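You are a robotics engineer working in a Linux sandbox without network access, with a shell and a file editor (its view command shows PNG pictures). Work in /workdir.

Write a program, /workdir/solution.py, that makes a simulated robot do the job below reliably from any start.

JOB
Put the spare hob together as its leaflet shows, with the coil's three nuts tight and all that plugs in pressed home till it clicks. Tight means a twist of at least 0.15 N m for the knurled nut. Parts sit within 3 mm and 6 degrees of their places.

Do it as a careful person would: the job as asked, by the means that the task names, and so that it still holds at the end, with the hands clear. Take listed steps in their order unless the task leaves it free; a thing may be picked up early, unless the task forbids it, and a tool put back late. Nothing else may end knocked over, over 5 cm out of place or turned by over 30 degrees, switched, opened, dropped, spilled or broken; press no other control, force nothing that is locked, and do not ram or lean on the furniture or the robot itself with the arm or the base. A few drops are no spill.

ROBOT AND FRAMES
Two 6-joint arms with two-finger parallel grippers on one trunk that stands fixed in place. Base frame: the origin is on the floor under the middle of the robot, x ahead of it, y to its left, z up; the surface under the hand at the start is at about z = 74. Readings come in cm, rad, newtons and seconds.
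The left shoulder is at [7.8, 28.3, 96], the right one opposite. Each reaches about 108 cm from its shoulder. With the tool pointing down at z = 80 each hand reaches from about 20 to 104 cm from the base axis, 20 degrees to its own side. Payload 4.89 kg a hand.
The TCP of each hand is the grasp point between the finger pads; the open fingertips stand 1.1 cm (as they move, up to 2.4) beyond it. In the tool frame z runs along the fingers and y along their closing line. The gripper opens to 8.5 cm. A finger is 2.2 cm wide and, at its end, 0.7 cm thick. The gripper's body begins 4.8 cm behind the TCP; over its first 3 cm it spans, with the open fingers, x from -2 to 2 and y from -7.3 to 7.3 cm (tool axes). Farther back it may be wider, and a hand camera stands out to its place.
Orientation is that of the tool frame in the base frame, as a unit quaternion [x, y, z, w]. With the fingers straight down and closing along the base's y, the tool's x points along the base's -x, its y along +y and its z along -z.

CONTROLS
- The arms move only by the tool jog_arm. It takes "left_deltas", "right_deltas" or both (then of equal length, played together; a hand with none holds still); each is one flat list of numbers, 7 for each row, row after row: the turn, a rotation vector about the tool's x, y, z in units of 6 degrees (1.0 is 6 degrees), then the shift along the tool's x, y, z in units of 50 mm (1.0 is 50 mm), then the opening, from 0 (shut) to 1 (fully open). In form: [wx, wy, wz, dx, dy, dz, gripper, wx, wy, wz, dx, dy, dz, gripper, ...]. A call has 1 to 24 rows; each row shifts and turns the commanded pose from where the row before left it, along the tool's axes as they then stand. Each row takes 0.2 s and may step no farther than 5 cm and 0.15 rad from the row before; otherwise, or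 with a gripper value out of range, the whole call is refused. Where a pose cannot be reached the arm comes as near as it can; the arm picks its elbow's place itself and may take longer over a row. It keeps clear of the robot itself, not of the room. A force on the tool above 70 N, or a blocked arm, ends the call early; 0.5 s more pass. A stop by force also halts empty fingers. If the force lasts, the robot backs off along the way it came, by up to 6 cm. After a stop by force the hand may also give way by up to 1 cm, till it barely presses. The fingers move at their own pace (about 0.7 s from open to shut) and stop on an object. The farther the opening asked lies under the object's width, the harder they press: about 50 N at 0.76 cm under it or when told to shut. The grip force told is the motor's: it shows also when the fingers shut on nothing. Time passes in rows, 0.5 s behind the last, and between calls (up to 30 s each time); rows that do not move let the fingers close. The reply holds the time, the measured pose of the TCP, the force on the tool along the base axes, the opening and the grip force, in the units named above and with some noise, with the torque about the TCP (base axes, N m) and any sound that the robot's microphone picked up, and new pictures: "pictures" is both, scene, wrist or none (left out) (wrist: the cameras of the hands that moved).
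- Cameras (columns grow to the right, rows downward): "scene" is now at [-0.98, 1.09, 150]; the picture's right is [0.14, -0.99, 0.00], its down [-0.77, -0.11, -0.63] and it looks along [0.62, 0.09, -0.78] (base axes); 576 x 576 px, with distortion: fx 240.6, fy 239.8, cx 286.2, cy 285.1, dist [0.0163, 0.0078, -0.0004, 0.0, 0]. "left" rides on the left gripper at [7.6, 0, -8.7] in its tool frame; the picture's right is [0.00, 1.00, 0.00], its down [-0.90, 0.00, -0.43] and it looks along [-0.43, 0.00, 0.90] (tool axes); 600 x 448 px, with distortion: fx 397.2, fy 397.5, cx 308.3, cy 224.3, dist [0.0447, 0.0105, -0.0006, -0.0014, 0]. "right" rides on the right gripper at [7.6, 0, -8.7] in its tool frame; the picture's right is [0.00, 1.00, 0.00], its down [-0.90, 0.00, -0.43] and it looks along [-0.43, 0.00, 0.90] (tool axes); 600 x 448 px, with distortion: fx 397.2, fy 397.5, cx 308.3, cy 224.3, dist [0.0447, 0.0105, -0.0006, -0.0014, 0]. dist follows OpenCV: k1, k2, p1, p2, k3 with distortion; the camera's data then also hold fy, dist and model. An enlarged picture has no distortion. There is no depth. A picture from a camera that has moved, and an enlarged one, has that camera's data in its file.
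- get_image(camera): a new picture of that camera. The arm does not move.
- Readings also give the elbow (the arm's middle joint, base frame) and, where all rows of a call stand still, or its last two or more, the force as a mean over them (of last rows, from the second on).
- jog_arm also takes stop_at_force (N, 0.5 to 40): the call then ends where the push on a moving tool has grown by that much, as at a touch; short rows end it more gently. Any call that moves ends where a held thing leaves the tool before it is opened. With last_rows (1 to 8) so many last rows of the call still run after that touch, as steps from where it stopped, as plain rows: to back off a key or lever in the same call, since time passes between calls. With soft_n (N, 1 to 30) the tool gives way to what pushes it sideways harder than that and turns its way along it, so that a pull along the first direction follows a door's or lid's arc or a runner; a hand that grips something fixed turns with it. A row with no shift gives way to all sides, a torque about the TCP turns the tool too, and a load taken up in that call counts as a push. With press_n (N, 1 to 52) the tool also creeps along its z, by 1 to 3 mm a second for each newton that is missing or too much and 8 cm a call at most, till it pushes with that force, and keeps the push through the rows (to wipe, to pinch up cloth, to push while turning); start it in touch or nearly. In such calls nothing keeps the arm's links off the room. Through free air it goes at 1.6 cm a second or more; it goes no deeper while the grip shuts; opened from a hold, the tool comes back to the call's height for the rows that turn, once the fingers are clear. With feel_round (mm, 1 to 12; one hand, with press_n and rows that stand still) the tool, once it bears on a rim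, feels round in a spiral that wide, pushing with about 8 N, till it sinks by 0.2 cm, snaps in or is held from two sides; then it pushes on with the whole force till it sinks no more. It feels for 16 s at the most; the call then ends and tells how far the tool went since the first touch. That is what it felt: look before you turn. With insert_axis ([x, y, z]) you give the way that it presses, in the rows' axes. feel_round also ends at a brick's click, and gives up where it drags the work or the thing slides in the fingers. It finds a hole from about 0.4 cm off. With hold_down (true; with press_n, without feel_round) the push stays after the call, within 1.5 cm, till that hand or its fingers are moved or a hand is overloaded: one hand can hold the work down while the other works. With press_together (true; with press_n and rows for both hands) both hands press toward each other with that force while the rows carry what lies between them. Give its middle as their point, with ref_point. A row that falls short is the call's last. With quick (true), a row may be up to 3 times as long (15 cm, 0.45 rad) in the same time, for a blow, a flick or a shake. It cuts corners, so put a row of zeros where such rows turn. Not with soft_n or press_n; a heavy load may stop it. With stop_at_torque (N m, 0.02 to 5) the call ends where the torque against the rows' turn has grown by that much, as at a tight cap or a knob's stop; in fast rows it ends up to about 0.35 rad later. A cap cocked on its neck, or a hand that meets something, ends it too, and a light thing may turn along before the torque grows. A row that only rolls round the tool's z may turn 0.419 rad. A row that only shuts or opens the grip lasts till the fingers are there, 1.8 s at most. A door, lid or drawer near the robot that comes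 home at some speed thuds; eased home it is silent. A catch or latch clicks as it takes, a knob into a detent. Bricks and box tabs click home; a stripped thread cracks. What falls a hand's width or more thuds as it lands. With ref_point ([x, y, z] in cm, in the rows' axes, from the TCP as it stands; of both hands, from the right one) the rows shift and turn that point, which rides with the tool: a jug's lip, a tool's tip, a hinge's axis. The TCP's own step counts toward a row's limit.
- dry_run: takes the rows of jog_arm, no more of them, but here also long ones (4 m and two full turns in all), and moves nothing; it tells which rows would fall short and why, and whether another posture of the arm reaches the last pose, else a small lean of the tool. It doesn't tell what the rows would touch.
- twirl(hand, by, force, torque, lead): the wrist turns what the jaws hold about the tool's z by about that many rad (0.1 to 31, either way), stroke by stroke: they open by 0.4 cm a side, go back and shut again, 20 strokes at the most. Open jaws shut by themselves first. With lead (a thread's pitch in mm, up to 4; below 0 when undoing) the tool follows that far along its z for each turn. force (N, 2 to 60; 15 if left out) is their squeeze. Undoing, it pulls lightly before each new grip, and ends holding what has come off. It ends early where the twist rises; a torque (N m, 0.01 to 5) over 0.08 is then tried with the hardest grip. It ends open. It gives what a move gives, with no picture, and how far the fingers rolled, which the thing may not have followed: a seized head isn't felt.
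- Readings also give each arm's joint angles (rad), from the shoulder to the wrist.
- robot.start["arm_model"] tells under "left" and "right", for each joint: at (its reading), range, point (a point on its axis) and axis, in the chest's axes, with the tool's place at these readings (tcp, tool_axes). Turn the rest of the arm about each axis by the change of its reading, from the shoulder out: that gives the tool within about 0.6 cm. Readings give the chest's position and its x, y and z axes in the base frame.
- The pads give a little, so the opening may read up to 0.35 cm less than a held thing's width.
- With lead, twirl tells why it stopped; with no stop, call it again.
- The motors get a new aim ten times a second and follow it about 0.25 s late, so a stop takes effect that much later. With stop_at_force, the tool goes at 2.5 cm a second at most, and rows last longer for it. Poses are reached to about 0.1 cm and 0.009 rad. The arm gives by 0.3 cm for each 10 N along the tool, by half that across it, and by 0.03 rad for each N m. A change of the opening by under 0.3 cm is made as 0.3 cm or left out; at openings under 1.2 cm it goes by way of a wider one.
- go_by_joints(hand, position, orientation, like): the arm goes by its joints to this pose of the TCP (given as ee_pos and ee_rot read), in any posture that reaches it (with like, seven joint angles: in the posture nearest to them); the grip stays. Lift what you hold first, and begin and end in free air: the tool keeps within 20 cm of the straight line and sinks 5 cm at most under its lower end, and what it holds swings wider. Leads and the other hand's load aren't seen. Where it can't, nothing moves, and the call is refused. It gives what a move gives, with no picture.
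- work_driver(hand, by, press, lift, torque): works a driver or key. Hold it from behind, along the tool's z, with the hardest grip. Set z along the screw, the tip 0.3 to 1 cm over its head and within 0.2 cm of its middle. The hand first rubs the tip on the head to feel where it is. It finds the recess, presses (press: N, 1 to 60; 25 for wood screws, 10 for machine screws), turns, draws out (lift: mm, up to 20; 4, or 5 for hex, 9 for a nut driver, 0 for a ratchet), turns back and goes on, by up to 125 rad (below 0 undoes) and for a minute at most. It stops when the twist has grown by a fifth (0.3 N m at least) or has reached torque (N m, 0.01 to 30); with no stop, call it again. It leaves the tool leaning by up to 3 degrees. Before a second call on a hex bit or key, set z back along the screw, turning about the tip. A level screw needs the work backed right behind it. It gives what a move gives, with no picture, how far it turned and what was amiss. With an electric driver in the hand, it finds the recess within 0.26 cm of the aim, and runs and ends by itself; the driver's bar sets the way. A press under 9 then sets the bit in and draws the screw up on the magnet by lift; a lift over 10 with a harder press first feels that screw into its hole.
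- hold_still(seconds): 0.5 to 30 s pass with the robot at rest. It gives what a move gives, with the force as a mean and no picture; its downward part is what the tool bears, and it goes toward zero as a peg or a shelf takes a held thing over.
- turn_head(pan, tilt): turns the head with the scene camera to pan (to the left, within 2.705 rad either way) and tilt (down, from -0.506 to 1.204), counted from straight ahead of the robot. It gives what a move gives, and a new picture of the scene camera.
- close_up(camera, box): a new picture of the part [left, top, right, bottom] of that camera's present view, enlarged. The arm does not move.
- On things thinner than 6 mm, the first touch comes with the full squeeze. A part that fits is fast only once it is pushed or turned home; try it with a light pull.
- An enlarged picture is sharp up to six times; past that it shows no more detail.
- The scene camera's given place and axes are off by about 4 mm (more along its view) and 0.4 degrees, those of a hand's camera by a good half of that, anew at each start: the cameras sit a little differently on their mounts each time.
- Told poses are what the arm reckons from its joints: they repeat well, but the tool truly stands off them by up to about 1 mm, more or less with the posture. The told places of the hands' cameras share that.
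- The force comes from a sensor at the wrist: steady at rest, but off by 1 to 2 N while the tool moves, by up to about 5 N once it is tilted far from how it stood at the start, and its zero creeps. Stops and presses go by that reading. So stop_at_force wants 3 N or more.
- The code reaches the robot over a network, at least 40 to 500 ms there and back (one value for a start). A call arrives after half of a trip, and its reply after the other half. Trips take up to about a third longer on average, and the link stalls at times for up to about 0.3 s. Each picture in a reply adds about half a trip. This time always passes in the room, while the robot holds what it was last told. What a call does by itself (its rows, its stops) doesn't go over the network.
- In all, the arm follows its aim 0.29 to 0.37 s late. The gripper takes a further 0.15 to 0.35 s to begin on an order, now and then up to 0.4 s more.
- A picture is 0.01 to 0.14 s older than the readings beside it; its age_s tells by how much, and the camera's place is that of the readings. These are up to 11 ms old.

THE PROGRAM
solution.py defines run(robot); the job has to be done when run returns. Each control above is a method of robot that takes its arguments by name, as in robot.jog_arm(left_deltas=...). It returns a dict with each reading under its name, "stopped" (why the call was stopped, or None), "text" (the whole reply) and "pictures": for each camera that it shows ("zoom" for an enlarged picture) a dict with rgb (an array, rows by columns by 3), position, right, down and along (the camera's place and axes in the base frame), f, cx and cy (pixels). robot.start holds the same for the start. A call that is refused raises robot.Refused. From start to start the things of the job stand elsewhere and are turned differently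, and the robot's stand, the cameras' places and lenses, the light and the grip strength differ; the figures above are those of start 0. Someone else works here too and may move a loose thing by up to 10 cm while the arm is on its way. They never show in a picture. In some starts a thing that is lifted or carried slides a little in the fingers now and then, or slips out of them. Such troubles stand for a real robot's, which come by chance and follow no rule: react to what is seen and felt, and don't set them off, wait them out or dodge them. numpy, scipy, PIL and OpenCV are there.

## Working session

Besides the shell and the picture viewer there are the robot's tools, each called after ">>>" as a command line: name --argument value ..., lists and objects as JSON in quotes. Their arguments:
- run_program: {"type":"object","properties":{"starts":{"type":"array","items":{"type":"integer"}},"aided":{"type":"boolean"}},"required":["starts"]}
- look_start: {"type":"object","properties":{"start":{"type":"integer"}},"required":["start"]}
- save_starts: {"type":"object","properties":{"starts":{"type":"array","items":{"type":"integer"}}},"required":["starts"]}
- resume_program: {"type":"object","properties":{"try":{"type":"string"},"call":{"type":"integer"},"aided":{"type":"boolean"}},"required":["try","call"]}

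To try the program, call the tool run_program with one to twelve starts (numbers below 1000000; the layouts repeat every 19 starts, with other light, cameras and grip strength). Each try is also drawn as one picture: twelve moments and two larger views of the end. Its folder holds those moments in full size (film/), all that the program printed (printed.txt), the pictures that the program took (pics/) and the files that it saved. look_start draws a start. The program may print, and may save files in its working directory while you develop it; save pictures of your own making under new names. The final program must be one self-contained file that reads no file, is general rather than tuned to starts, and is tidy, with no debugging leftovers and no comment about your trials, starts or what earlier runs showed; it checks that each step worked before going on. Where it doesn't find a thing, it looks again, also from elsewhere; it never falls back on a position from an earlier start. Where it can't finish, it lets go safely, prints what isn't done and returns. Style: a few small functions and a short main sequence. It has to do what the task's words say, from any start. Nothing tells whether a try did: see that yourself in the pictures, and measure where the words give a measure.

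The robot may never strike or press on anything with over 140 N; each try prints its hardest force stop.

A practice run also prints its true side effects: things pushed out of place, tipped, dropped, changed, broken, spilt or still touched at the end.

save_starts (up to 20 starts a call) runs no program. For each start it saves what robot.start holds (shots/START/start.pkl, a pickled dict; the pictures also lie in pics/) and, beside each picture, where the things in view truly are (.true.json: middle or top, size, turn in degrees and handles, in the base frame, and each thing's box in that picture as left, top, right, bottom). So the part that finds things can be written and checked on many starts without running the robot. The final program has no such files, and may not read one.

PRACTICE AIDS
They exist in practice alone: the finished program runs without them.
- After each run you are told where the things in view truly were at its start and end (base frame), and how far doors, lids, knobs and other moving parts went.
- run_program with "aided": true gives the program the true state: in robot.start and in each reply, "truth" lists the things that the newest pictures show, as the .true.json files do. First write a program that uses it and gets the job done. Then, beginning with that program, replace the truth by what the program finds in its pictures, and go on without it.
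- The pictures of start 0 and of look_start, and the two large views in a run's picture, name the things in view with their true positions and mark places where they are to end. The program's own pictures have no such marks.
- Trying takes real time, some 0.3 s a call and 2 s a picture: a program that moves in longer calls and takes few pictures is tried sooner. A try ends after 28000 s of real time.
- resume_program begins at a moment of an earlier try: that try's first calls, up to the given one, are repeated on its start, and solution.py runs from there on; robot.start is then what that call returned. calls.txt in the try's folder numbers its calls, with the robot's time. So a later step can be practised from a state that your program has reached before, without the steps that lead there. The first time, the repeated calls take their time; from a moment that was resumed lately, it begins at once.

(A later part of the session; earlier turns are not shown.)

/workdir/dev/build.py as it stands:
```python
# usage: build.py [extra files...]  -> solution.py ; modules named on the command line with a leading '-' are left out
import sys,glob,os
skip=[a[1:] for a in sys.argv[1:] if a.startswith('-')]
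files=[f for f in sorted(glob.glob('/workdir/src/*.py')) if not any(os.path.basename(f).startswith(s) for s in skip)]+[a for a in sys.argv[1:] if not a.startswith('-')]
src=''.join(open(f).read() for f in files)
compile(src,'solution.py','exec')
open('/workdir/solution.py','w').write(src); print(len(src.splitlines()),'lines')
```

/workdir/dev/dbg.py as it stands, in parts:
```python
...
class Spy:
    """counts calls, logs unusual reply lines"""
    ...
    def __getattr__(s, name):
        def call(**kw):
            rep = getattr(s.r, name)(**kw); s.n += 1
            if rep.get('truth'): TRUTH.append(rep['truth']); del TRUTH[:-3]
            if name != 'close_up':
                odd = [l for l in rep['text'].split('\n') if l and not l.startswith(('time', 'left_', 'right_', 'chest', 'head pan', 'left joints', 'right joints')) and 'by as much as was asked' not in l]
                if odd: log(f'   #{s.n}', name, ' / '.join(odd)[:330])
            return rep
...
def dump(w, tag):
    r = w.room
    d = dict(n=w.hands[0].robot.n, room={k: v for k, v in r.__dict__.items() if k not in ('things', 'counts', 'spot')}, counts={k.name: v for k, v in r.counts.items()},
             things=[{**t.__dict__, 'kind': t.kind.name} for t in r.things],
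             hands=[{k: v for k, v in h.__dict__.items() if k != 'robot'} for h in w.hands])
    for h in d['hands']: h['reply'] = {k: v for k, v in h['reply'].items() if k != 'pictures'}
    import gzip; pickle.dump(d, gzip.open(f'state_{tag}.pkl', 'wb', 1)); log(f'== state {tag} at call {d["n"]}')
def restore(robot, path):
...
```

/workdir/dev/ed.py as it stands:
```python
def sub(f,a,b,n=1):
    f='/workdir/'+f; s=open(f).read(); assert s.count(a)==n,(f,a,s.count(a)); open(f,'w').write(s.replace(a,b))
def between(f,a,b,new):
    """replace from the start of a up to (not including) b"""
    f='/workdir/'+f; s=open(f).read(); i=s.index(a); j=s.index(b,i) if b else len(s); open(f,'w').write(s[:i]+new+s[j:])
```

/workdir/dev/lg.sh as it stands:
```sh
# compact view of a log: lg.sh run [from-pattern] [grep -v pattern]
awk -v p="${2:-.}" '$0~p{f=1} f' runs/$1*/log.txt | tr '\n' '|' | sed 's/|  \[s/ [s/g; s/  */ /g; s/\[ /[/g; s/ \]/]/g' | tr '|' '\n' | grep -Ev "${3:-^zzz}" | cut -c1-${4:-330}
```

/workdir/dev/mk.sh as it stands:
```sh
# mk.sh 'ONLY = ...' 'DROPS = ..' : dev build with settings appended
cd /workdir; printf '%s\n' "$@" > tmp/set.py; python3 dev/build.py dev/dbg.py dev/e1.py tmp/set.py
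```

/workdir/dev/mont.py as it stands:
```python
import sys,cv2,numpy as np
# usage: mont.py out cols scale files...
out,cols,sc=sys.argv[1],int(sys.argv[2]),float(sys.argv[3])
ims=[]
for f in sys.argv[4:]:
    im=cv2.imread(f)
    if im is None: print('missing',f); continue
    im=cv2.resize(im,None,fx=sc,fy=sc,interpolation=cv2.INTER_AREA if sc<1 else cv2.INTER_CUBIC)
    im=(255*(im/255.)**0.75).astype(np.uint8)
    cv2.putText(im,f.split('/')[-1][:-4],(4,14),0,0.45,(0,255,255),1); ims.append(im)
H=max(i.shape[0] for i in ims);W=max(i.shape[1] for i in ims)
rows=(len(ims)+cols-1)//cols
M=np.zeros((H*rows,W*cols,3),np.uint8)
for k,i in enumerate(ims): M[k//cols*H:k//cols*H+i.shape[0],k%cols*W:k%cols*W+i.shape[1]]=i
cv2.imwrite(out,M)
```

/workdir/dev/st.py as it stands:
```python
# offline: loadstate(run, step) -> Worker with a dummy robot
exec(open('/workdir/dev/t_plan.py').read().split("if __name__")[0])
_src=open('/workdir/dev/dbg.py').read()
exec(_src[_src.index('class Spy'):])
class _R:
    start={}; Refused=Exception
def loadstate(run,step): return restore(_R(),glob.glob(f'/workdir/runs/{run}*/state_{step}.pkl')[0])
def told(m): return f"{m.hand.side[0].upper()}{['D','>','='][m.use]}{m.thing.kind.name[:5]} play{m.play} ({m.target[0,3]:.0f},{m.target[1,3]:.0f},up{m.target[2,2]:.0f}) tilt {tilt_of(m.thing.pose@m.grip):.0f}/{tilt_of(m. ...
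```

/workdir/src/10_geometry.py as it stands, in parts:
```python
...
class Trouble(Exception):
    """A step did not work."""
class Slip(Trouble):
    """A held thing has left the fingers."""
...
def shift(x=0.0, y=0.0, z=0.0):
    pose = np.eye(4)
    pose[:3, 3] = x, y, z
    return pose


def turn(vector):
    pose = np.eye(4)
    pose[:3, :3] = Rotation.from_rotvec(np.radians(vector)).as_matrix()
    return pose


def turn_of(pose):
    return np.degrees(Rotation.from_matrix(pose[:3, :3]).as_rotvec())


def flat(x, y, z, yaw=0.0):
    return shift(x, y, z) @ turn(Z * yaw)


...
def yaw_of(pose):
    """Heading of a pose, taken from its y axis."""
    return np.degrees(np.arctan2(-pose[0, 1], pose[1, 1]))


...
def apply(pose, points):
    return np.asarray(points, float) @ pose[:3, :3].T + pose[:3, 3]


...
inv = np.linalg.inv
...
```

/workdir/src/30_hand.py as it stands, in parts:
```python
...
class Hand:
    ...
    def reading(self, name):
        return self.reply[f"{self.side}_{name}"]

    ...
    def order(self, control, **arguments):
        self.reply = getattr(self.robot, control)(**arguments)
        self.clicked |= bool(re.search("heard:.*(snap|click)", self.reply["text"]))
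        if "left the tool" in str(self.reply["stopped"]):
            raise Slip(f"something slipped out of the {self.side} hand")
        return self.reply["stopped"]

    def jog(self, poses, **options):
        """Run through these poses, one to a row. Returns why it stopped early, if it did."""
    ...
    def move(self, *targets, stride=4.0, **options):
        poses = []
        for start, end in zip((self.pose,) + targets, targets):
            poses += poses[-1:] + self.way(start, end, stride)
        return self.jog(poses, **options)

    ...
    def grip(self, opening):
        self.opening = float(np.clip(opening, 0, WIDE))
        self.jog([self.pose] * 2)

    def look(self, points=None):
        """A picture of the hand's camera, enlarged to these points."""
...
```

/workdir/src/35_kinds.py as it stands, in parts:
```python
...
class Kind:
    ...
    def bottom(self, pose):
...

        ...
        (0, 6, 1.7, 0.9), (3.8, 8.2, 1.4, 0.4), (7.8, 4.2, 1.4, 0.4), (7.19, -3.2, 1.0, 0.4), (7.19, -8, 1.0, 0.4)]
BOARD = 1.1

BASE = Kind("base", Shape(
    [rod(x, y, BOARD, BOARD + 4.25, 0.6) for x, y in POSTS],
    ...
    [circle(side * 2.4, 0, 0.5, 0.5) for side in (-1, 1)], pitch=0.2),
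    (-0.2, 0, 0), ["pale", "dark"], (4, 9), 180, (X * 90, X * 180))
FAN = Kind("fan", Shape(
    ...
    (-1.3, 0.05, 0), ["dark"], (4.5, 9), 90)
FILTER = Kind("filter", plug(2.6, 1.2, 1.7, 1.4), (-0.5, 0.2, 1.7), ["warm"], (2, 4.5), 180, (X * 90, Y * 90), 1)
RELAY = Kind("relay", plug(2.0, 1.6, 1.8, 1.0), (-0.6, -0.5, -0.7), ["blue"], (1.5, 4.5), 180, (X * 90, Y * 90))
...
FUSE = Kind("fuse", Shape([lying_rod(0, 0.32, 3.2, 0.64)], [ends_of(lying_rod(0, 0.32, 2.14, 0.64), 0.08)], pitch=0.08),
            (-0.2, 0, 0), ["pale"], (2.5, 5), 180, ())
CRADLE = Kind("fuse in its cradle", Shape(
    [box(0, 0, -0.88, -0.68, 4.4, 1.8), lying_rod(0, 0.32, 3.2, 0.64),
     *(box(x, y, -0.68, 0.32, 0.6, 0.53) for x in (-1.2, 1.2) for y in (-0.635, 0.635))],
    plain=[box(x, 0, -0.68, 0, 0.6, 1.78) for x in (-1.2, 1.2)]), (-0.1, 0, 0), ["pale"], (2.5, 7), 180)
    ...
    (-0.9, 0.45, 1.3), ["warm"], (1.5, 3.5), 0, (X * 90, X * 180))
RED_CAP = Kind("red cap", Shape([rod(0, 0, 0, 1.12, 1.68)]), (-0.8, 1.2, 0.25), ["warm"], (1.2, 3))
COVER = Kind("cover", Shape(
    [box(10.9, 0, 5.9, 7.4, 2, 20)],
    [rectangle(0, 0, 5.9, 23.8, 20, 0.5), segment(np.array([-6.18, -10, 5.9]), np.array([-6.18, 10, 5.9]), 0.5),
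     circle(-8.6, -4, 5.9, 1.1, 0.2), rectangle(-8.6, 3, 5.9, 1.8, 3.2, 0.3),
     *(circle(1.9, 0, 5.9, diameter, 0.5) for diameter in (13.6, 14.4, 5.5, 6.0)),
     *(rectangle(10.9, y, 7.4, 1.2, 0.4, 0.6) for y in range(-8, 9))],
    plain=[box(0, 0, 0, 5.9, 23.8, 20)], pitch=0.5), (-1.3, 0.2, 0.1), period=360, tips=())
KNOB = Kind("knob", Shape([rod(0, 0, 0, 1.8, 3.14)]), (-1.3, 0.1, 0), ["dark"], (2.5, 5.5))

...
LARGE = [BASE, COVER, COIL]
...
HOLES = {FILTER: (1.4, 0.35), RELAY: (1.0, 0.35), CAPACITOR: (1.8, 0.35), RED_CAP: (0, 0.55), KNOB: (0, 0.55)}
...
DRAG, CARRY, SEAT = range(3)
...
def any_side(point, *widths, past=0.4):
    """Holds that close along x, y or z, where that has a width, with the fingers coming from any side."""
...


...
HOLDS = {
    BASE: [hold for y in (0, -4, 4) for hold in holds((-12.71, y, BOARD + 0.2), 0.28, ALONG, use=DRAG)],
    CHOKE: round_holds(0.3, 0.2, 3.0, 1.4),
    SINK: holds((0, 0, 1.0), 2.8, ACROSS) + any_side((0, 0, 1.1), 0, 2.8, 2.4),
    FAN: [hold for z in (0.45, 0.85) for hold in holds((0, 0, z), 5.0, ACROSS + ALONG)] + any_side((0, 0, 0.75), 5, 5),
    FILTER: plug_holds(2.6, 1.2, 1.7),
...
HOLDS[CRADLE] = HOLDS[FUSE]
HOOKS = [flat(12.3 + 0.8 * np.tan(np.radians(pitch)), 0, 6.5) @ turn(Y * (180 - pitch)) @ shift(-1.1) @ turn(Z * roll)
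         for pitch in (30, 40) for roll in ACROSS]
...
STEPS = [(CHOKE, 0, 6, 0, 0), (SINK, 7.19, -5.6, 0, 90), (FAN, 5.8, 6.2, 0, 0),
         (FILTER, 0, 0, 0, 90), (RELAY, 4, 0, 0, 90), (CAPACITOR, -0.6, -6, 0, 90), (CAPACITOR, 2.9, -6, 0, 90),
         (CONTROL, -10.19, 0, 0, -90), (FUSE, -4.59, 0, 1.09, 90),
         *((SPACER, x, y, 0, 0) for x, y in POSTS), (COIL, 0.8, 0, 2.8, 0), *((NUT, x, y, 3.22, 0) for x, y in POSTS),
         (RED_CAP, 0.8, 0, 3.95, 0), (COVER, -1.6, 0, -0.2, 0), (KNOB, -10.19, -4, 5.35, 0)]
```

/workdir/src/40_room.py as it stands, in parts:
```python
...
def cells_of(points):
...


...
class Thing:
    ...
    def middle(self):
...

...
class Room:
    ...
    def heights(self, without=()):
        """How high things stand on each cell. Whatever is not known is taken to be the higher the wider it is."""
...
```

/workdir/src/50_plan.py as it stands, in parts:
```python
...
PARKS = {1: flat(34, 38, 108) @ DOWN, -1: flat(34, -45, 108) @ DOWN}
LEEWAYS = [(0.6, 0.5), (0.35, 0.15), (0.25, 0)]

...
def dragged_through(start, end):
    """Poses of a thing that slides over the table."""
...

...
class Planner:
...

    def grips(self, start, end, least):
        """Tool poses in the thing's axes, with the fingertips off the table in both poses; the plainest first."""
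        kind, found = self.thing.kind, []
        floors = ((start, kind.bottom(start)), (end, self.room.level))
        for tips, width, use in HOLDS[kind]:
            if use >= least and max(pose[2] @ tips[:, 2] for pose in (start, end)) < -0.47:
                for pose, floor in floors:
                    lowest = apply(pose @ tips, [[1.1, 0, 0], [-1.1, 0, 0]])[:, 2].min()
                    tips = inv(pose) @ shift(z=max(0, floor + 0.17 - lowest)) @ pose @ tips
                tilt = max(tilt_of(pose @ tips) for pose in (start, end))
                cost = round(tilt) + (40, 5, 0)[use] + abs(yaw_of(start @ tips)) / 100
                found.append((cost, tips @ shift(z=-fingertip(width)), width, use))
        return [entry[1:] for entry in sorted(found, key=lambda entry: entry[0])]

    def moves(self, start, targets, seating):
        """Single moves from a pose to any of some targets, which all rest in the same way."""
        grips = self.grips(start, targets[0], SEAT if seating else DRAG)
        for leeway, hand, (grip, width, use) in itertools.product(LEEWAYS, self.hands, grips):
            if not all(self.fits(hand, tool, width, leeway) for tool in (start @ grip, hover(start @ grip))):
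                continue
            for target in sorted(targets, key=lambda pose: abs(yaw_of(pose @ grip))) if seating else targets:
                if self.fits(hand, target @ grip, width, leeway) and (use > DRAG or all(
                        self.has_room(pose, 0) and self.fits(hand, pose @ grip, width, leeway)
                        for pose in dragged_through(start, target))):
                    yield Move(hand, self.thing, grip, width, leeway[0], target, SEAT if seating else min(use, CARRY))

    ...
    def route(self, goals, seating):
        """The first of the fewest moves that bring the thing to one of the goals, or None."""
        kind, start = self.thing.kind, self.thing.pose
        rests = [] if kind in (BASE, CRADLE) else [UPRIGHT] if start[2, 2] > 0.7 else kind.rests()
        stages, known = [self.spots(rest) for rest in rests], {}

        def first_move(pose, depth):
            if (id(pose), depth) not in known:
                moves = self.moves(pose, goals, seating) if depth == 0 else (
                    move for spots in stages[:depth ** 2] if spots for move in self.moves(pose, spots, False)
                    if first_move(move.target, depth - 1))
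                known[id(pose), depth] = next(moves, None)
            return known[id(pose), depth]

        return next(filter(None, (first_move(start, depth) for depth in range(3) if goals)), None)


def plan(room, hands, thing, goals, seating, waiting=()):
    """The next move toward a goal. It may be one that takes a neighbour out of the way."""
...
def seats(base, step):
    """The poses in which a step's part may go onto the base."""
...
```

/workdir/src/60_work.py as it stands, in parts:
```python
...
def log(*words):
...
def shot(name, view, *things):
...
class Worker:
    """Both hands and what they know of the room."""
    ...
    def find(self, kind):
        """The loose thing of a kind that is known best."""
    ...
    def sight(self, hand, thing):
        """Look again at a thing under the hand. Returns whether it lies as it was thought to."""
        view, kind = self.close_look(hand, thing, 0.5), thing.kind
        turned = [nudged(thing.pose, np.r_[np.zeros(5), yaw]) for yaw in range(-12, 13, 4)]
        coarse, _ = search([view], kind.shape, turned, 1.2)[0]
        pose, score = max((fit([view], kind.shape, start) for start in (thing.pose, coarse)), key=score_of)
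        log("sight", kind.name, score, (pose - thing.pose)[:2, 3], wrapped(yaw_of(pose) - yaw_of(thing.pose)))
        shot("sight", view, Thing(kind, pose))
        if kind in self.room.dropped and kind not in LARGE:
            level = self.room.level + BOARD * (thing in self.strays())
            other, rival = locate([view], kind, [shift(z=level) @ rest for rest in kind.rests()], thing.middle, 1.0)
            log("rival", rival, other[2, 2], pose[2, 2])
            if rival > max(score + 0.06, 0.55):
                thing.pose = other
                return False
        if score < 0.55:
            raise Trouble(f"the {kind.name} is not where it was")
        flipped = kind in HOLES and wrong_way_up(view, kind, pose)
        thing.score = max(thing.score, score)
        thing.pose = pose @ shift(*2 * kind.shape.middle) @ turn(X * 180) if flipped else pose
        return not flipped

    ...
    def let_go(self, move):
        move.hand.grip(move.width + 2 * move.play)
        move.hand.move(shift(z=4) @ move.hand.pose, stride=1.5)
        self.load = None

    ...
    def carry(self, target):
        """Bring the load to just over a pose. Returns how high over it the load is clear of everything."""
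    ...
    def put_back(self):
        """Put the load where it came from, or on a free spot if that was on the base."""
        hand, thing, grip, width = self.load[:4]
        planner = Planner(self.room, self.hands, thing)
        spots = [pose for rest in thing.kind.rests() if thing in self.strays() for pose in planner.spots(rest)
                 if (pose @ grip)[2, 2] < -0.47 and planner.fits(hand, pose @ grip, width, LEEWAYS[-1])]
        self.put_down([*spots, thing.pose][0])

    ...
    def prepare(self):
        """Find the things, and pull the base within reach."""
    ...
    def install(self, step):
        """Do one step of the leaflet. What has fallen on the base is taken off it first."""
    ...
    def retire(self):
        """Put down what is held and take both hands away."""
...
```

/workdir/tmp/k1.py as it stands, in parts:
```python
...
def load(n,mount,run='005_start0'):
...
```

View /workdir/tmp/m.jpg

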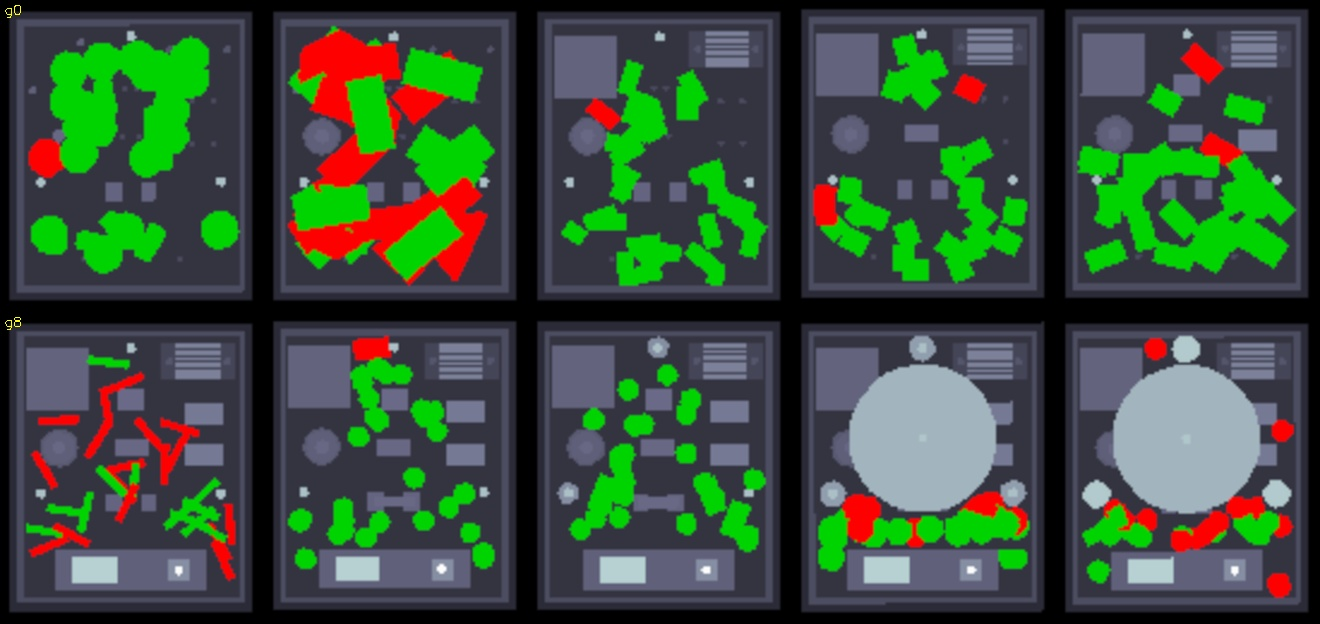

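```bash
cd /workdir && cat > tmp/tt.py <<'EOF'
# routes from every rest on the open table
exec(open('/workdir/dev/st.py').read())
exec(os.environ.get("X",""))
rng=np.random.default_rng(0); run=sys.argv[1]
for step in map(int,sys.argv[2:]):
    w=loadstate(run,step); room=w.room; kind=STEPS[step][0]; t0=time.process_time()
    old=next(t for t in room.things if t.seat is None and t.kind in (kind,CRADLE if kind is FUSE else kind)); room.things.remove(old)
    H=room.heights(); out=[]
    rests=kind.rests()+([shift(z=2*kind.shape.middle[2])@turn(X*180)] if kind in HOLES else [])
    for rest in rests:
        res=[]
        while len(res)<10:
            pose=flat(rng.uniform(48,90),rng.uniform(-15,40),74,rng.uniform(0,360))@shift(*-apply(rest,kind.shape.middle)[:2])@rest
            pts=apply(pose,kind.shape.skin)
            if H[cells_of(pts)].max()>74.05: continue
            t=Thing(kind,pose); room.things.append(t); keep=[(o,o.pose) for o in room.things]; n=0
            for n in range(1,8):
                try: m=plan(room,w.hands,t,seats(w.base.pose,STEPS[step]),True)
                except Trouble: n='-'; print('   ',kind.name,t.middle.round(0),round(yaw_of(t.pose)),t.pose[2,:3].round(1)); break
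                m.thing.pose=m.target
                if m.use==SEAT: break
            for o,p in keep: o.pose=p
            res.append(str(n)); room.things.remove(t)
        out.append(''.join(sorted(res)))
    print(step,kind.name,out,round(time.process_time()-t0),flush=True)
EOF
(python3 tmp/tt.py 018_start23 0 1 2 3 4 6 > tmp/p1.txt 2>&1 & python3 tmp/tt.py 018_start23 7 8 9 12 13 16 > tmp/p2.txt 2>&1; wait; cat tmp/p1.txt tmp/p2.txt | cut -c1-200 | awk '/^    /{if(++n<3)print; next}{n=0;print}')
```

```text
0 choke ['1111111222', '2222223333'] 3
    heat sink [56. 38. 75.] -72 [0. 1. 0.]
    heat sink [90. 28. 75.] 175 [0. 1. 0.]
1 heat sink ['1111111112', '----------', '----------'] 28
2 fan ['1111111112', '2222222223'] 2
    filter [49. 39. 75.] 114 [ 0.  0. -1.]
3 filter ['1111111112', '2222222333', '2222222333', '-333333445'] 6
    relay [50. 38. 75.] 8 [ 0.  0. -1.]
4 relay ['1111111122', '2222222333', '2222222333', '-333333333'] 3
6 capacitor ['1111111111', '2222222335', '2222233333', '3333333334'] 5
7 control board ['1111111112', '2222222233', '2222222233'] 2
8 fuse ['1111111122'] 1
9 spacer ['1111111112', '2222222233'] 1
12 coil ['1111111111'] 0
    nut [66. 38. 74.] -15 [ 0.  0. -1.]
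13 nut ['1111111111', '2222222233', '-333333347'] 8
    red cap [61. 39. 75.] -49 [ 0.  0. -1.]
16 red cap ['1111111122', '2222333333', '-333333333'] 2
```

```bash
cd /workdir && cat > tmp/e.py <<'EOF'
import sys; sys.path.insert(0,'/workdir/dev')
from ed import *
K='src/35_kinds.py'; R='src/40_room.py'; W='src/60_work.py'; P='src/50_plan.py'
sub(K,"(X * 90, Y * 90)","PLUG_TIPS",3)
sub(K,"(X * 90, X * 180)","OVER_TIPS",2)
sub(K,'["warm"], (1.2, 3))','["warm"], (1.2, 3), 0, OVER_TIPS)')
sub(K,'["dark"], (2.5, 5.5))','["dark"], (2.5, 5.5), 0, OVER_TIPS)')
sub(K,"BOARD = 1.1\n","BOARD = 1.1\nOVER_TIPS, PLUG_TIPS = (X * 90, X * 180), (X * 90, Y * 90, X * 180)\n")
sub(K,"any_side((0, 0, 1.1), 0, 2.8, 2.4),","any_side((0, 0, 1.1), 0, 2.8, 2.4) + any_side((0, 0, 0.4), 6.0),")
sub(P,"for depth in range(3) if goals","for depth in range(4) if goals")
sub(P,"LEEWAYS = [(0.6, 0.5), (0.35, 0.15), (0.25, 0)]","LEEWAYS = [(0.6, 0.5), (0.35, 0.15), (0.25, 0), (0.15, -0.1)]")
sub(P,"itertools.product(LEEWAYS, self.hands, grips)","itertools.product(LEEWAYS[:3 + self.on_base(start)], self.hands, grips)")
sub(P,'''    def grips(self, start''','''    def on_base(self, pose):
        return self.thing.kind is not CRADLE and self.thing.kind.bottom(pose) > self.room.level + 0.5

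    def grips(self, start''')
sub(P,'''        for tips, width, use in HOLDS[kind]:
''','''        for tips, width, use in HOLDS[kind] + (off_middle(kind) if self.on_base(start) else []):
''')
sub(K,'''HOOKS = [''','''

def off_middle(kind):
    """Further holds, for a part that is hemmed in: with the pads moved sideways as far as they still have it."""
    moved = [(tips @ shift(way), width, CARRY) for tips, width, _ in HOLDS[kind] for way in (-0.65, 0.65, -1.5, 1.5)]
    return [hold for hold in moved if kind not in LARGE
            and abs(apply(inv(hold[0]), kind.shape.middle)[0]) < (1.6 if kind is FUSE else 0.7)]


HOOKS = [''')
sub(W,'''            if rival > max(score + 0.06, 0.55):
''','''            if rival > max(score + 0.06, 0.55) and not (kind in HOLES and abs(other[2, :3] @ pose[2, :3]) > 0.99):
''')
EOF
python3 tmp/e.py; unset X; (python3 tmp/tt.py 018_start23 1 3 13 16 > tmp/p1.txt 2>&1 & python3 tmp/tg.py 018_start23 0 1 3 4 6 8 9 11 13 16 > tmp/p2.txt 2>&1; wait; cat tmp/p1.txt tmp/p2.txt | cut -c1-200 | awk '/^    /{if(++n<3)print; next}{n=0;print}')
```

```text
1 heat sink ['1111111122', '2222233333', '3333334444'] 5
3 filter ['1111111111', '2222333355', '2222222333', '3333333334', '3333333344'] 11
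13 nut ['1111111111', '2222222233', '3333334444'] 4
16 red cap ['1111111122', '2222233333', '3333333334', '3333334444'] 5
0 choke 011111111111111111111111111123 3
1 heat sink 000000000000111111111122222233 5
3 filter -00000000001111111111111222233 2
4 relay -00000011111111111111122223333 3
6 capacitor 000000000011111122222222222333 2
8 fuse ----------01111112222223333333 3
9 spacer --0000000111111111122222223333 4
11 spacer ---000000111111111111122222223 3
13 nut --------0111111111112222222333 5
16 red cap ----------11111222222222233333 8
```

```bash
cd /workdir && cat > tmp/e.py <<'EOF'
import sys; sys.path.insert(0,'/workdir/dev')
from ed import *
W='src/60_work.py'
sub(W,"width, LEEWAYS[-1])]","width, LEEWAYS[2])]")
sub(W,"move.hand.grip(move.width + 2 * move.play)","move.hand.grip(move.width + 2 * max(move.play, 0.25))")
EOF
python3 tmp/e.py; for r in 021_start32 021_start56 021_start35; do echo == $r; bash dev/lg.sh $r "state 17" "^(real|base|aim|lowered|depth|held|gripped|HUNT|TRUTH|spotted)" 170 | awk '/state 18/{exit}{print}' | head -34; done
```

```text
== 021_start32
== state 17 at call 848
MOVE left cover 0 0 [81.55 42.58 80.65] [80.72 40.33]
sight cover 0.60 [-0.15 0.09] 0.14 [s160]
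MOVE left cover 0 0 [80.85 40.34 80.65] [80.04 38.08]
sight cover 0.41 [0.39 -0.46] 7.98 [s161]
TROUBLE the cover is not where it was [84.59 50.94 86.38]
MOVE left cover 0 0 [80.91 40.65 80.65] [80.11 38.39]
sight cover 0.94 [0.23 -0.05] -0.17 [s162]
MOVE left cover 0 0.60 [80.16 38.47 80.65] [80. 40.]
sight cover 0.81 [0.14 0.51] 0.22 [s163]
grip -0.05 2.19 2.25 44.30
 #883 jog_arm stopped in row 10 (left hand): the held thing left the tool; the commanded pose is now the measured one
TROUBLE something slipped out of the left hand [92.14 42.71 83.43]
MOVE left cover 0 0.60 [80.4 39.46 80.65] [80. 40.]
sight cover 0.82 [0.2 0.02] 0.20 [s164]
grip -0.01 2.19 2.25 46.40
 #895 jog_arm stopped in row 8 (left hand): the held thing left the tool; the commanded pose is now the measured one
TROUBLE something slipped out of the left hand [92.57 40.55 83.42]
MOVE left cover 0 0.60 [80.75 40.05 80.65] [82. 40.]
sight cover 0.83 [0.31 0.1] -0.12 [s165]
grip -0.03 2.13 2.13 46.10
MOVE left cover 2 0.60 [82.05 39.99 80.65] [76.99 13.21]
sight cover 0.94 [-0.02 0.03] 0.38 [s166]
grip -0.06 2.00 2.00 47.20
seated False 0.02
review 0.92 [-0.01 0.01] -0.01 [s171]
== 021_start56
== state 17 at call 905
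MOVE left cover 0 0 [94.35 39.61 80.65] [94.11 37.22]
sight cover 0.56 [0.07 -0.09] 0.62 [s181]
MOVE left cover 0 0.60 [94.08 37.31 80.65] [88. 38.]
sight cover 0.88 [0.08 0.38] 0.25 [s182]
grip 0.04 2.20 2.25 56.40
 #923 jog_arm stops so far: 1, the hardest at 76 N / stopped in row 9 (left hand): the force on the tool passed its limit at 76 N (the readings are from after the stop); 
 #924 jog_arm stops so far: 1, the hardest at 76 N
 #925 jog_arm stops so far: 1, the hardest at 76 N
 #926 jog_arm stops so far: 1, the hardest at 76 N
MOVE left cover 0 0.60 [92.47 37.73 80.65] [88. 38.]
 #927 jog_arm stops so far: 1, the hardest at 76 N
sight cover 0.42 [0.03 0.06] 0.27 [s183]
TROUBLE the cover is not where it was [90.37 46.79 87.75]
 #929 jog_arm stops so far: 1, the hardest at 76 N
 #930 jog_arm stops so far: 1, the hardest at 76 N
 #931 jog_arm stops so far: 1, the hardest at 76 N
MOVE left cover 0 0 [91.85 40.57 80.65] [92.46 38.25]
 #933 jog_arm stops so far: 1, the hardest at 76 N
sight cover 0.55 [0.12 0.07] 0.30 [s184]
TROUBLE the cover is not where it was [88.9 51.38 86.33]
 #935 jog_arm stops so far: 1, the hardest at 76 N
 #936 jog_arm stops so far: 1, the hardest at 76 N
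 #937 jog_arm stops so far: 1, the hardest at 76 N
 #939 jog_arm stops so far: 1, the hardest at 76 N
MOVE left cover 0 0 [91.96 40.44 80.65] [92.57 38.12]
 #941 jog_arm stops so far: 1, the hardest at 76 N
 #942 jog_arm stops so far: 1, the hardest at 76 N
sight cover 0.90 [-0. 0.21] 0.15 [s185]
 #944 jog_arm stops so far: 1, the hardest at 76 N
 #945 jog_arm stops so far: 1, the hardest at 76 N
 #946 jog_arm stops so far: 1, the hardest at 76 N
 #947 jog_arm stops so far: 1, the hardest at 76 N
 #948 jog_arm stops so far: 1, the hardest at 76 N
== 021_start35
== state 17 at call 1521
MOVE left cover 2 0.60 [70.13 37.83 80.65] [67.26 13.33]
 #1522 jog_arm stops so far: 19, the hardest at 84 N
sight cover 0.15 [-0.3 -1.26] -7.98 [s236]
TROUBLE the cover is not where it was [69.68 26.97 87.49]
 #1524 jog_arm stops so far: 19, the hardest at 84 N
 #1525 jog_arm stops so far: 19, the hardest at 84 N
 #1526 jog_arm stops so far: 19, the hardest at 84 N
MOVE left cover 2 0.60 [72.28 44.53 80.65] [67.26 13.33]
 #1528 jog_arm stops so far: 19, the hardest at 84 N
sight cover 0.83 [-0.06 0.04] 0.16 [s237]
 #1530 jog_arm stops so far: 19, the hardest at 84 N
 #1531 jog_arm stops so far: 19, the hardest at 84 N
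 #1532 jog_arm stops so far: 19, the hardest at 84 N
 #1533 jog_arm stops so far: 19, the hardest at 84 N
 #1534 jog_arm stops so far: 19, the hardest at 84 N
 #1535 jog_arm stops so far: 19, the hardest at 84 N
grip -0.04 1.99 2.00 61.30
 #1537 jog_arm stops so far: 19, the hardest at 84 N
 #1538 jog_arm stops so far: 19, the hardest at 84 N
 #1539 jog_arm stops so far: 19, the hardest at 84 N
 #1540 jog_arm stops so far: 19, the hardest at 84 N
TROUBLE test drop [77.54 15.03 91.46]
 #1541 jog_arm stops so far: 19, the hardest at 84 N
 #1542 jog_arm stops so far: 19, the hardest at 84 N
 #1543 jog_arm stops so far: 19, the hardest at 84 N
 #1545 jog_arm stops so far: 19, the hardest at 84 N
 #1547 jog_arm stops so far: 19, the hardest at 84 N
 #1548 jog_arm stops so far: 19, the hardest at 84 N
MOVE left cover 2 0.60 [68.1 16.29 83.59] [67.26 13.33]
 #1550 jog_arm stops so far: 19, the hardest at 84 N
 #1551 jog_arm stops so far: 19, the hardest at 84 N
sight cover 0.76 [0.08 0.1] 0.21 [s242]
 #1553 jog_arm stops so far: 19, the hardest at 84 N
```

```bash
cd /workdir && grep "#923" runs/021_start56/log.txt | cut -c1-500; sed -n 920,926p runs/021_start56/calls.txt | cut -c1-260; python3 dev/mont.py tmp/m.jpg 3 0.8 runs/021_start56/s18[1-4]_sight.jpg runs/021_start32/s16[01]_sight.jpg; bash dev/lg.sh 021_start56 "state 17" "^(real|base|aim|lowered|depth|held|gripped|HUNT|TRUTH|spotted)|hardest at 76 N$" 170 | awk '/state 18/{exit}{print}' | tail -n +12
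```

```text
   #923 jog_arm stops so far: 1, the hardest at 76 N / stopped in row 9 (left hand): the force on the tool passed its limit at 76 N (the readings are from after the stop); the commanded pose is now the measured one
920 2138.1 s jog_arm
921 2140.6 s jog_arm
922 2141.6 s jog_arm
923 2144.6 s jog_arm
924 2146.2 s jog_arm
925 2147.8 s jog_arm
926 2149.3 s jog_arm
sight cover 0.55 [0.12 0.07] 0.30 [s184]
TROUBLE the cover is not where it was [88.9 51.38 86.33]
MOVE left cover 0 0 [91.96 40.44 80.65] [92.57 38.12]
sight cover 0.90 [-0. 0.21] 0.15 [s185]
MOVE left cover 0 0.60 [92.65 38.12 80.65] [92. 38.]
sight cover 0.80 [-0.22 0.43] -0.36 [s186]
grip -0.01 2.20 2.25 55.70
MOVE left cover 0 0.60 [92.27 38.16 80.65] [92. 38.]
sight cover 0.82 [-0.25 0.67] -0.17 [s187]
grip 0.05 2.11 2.13 56.50
MOVE left cover 2 0.60 [92.09 37.89 80.65] [79.19 12.05]
sight cover 0.87 [-0.02 -0.1] -0.49 [s188]
grip 0.02 2.00 2.00 57.60
TROUBLE test drop [87.49 12.7 91.82]
MOVE left cover 2 0.60 [76.4 12.2 84.14] [79.19 12.05]
sight cover 0.82 [0.1 -0.07] 0.04 [s193]
grip -0.04 2.00 2.00 46.00
seated False -0.06
review 0.89 [-0. 0.04] -0.17 [s198]
```

View /workdir/tmp/m.jpg

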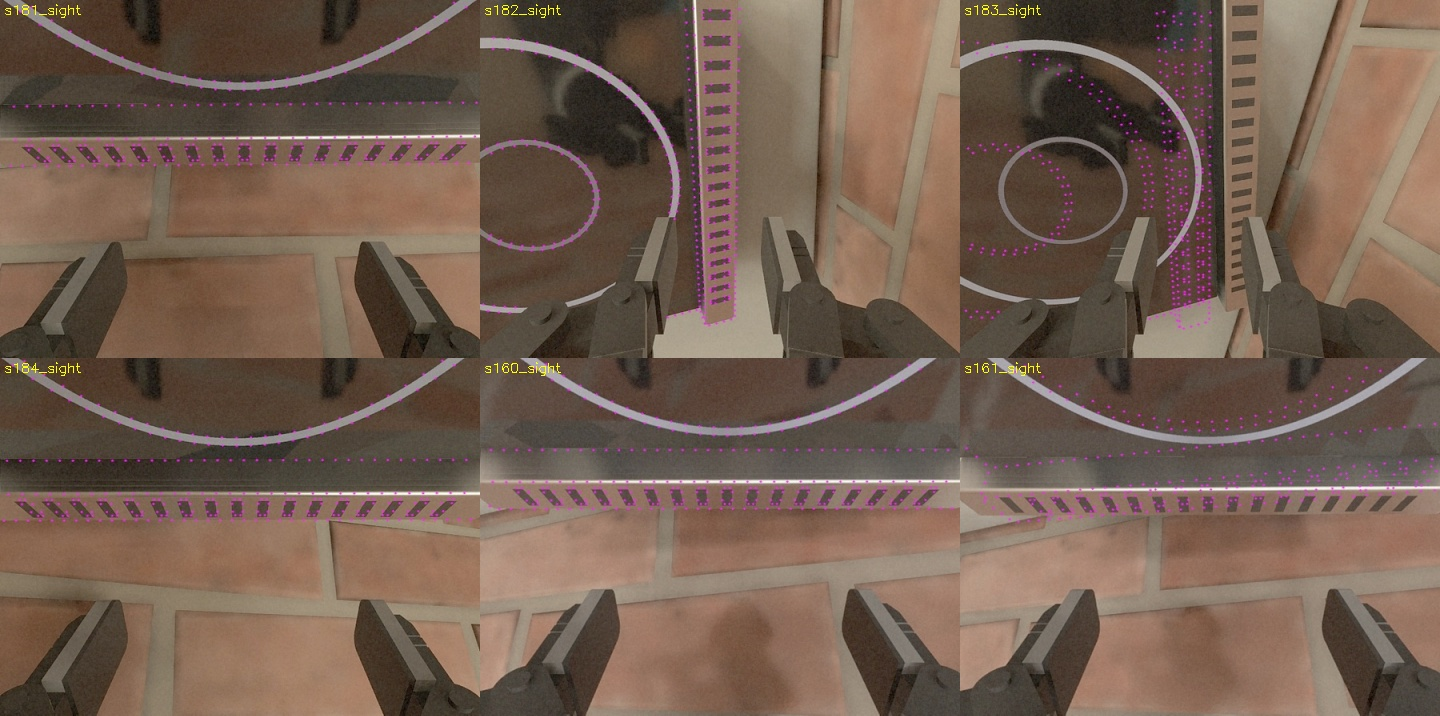

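```bash
cd /workdir && cat > tmp/e.py <<'EOF'
import sys; sys.path.insert(0,'/workdir/dev')
from ed import *
W='src/60_work.py'
sub(W,'''        if score < 0.55:
            raise Trouble(f"the {kind.name} is not where it was")''','''        if score < (0.48 if kind is COVER else 0.55):
            raise Trouble(f"the {kind.name} is not where it was")''')
sub('dev/dbg.py',"and 'by as much as was asked' not in l]","and 'by as much as was asked' not in l and not l.startswith('stops so far')]")
EOF
python3 tmp/e.py; cat > dev/e1.py <<'EOF'

FROM = None
ONLY = range(19)
DROPS = 0
GROUPS = None
def run(robot):
    t0 = _time.time()
    if FROM: w = restore(robot, f'/workdir/runs/{FROM[0]}/state_{FROM[1]}.pkl')
    else: w = Worker(Spy(robot))
    rng = np.random.default_rng(int(robot.start['left_joint angles'][1] * 1e4 + robot.start['pictures']['left']['f'] * 100) if not FROM else 1)
    due = [False]; real = w.set_on
    def set_on(seat):
        if due[0]:
            due[0] = False; hand = w.load.hand; kind = w.load.thing.kind; big = kind in LARGE
            spot = w.base.pose @ seat
            if rng.random() < .5:
                spot[:2, 3] = spot[:2, 3] + rng.uniform(-3, 3, 2) if big else apply(w.base.pose, [rng.uniform(-15, 6), rng.uniform(-11, 11), 0])[:2]
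                spot[2, 3] = 75.1; high, tilt = 80, 0
            else:
                spot = w.load.thing.pose.copy(); high, tilt = rng.uniform(78, 82), rng.uniform(0, 40) * (not big)
            w.carry(spot); hand.move(shift(z=max(0, high - kind.bottom(hand.pose @ inv(w.load.grip)))) @ hand.pose @ turn(Y * tilt))
            hand.grip(hand.gap + 1.5); raise Slip('test drop')
        return real(seat)
    w.set_on = set_on
    def truth(kind):
        word = kind.name.split()[-1] if kind is not RED_CAP else 'sensor'
        log('TRUTH', {(t['name'], *t['centre'], t.get('yaw'), t.get('tilt')) for ts in TRUTH for t in ts if word in t['name']})
    spot = w.room.spot
    def told_spot(views, kind, *more):
        truth(kind); return spot(views, kind, *more)
    w.room.spot = told_spot
    hunt = w.hunt
    def told_hunt(kind, pose):
        c = _time.process_time(); hunt(kind, pose); truth(kind)
        log('HUNTED', round(_time.process_time() - c), [(*t.middle.round(1).tolist(), t.pose[2, :3].round(1).tolist(), round(float(t.score), 2)) for t in w.room.things if t.kind is kind and t.seat is None])
    w.hunt = told_hunt
    i = -1; only, drops = ONLY, DROPS
    try:
        if not FROM: w.prepare()
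        if GROUPS: only, drops = GROUPS(w)
        if drops: w.tighten = lambda hand, tool: [hand.order("twirl", hand=hand.side, by=4, lead=1.0, torque=0.25)] and True
        for i, step in enumerate(STEPS):
            if FROM and i < FROM[1] or i not in only: continue
            dump(w, i); log('real', round(_time.time() - t0), 'cpu', round(_time.process_time()))
            due[0] = rng.random() < drops
            w.install(step)
        dump(w, 19); print('ALL DONE')
    except Trouble as e: print('GAVE UP', i, e); log('GAVE UP', i, e); dump(w, 'end')
    except robot.Refused as e: print('REFUSED', i, e); log('REFUSED', i, e)
    w.retire()
EOF
cat > tmp/x.py <<'EOF'
def GROUPS(w):
    c = w.find(COVER).middle; log('cover', c)
    if c[0] > 93:
        def drag(move):
            hand, thing, up = move.hand, move.thing, shift(z=0.3 * (move.play > 0))
            hand.move(up @ hand.pose); log('DRAG', yaw_of(thing.pose), yaw_of(move.target), move.grip[:3, 3], hand.reading('force'))
            poses = [up @ pose @ move.grip for pose in dragged_through(thing.pose, move.target)]
            for k in range(0, len(poses), 3):
                stop = hand.jog(poses[k:k + 3], stop_at_force=25); p = poses[k:k + 3][-1]
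                log(k, hand.pose[:3, 3], (hand.pose - p)[:3, 3], turn_of(hand.pose @ inv(p)), hand.reading('force'), hand.reading('torque'), hand.gap, hand.reading('joint angles'))
                if stop: shot('stop', hand.look()); break
            hand.move(inv(up) @ hand.pose)
            reached = hand.pose @ inv(move.grip)
            thing.pose = flat(*reached[:2, 3], w.room.level, yaw_of(reached)); w.let_go(move)
        w.drag = drag
        return (7, 17), 0
    return ((1, 3, 4, 5, 7, 8) if w.base.pose[0, 3] < 75 else (1, 9, 10, 11, 12, 13, 16)), 1.0
EOF
python3 dev/build.py dev/dbg.py dev/e1.py tmp/x.py
```

```text
1810 lines
```

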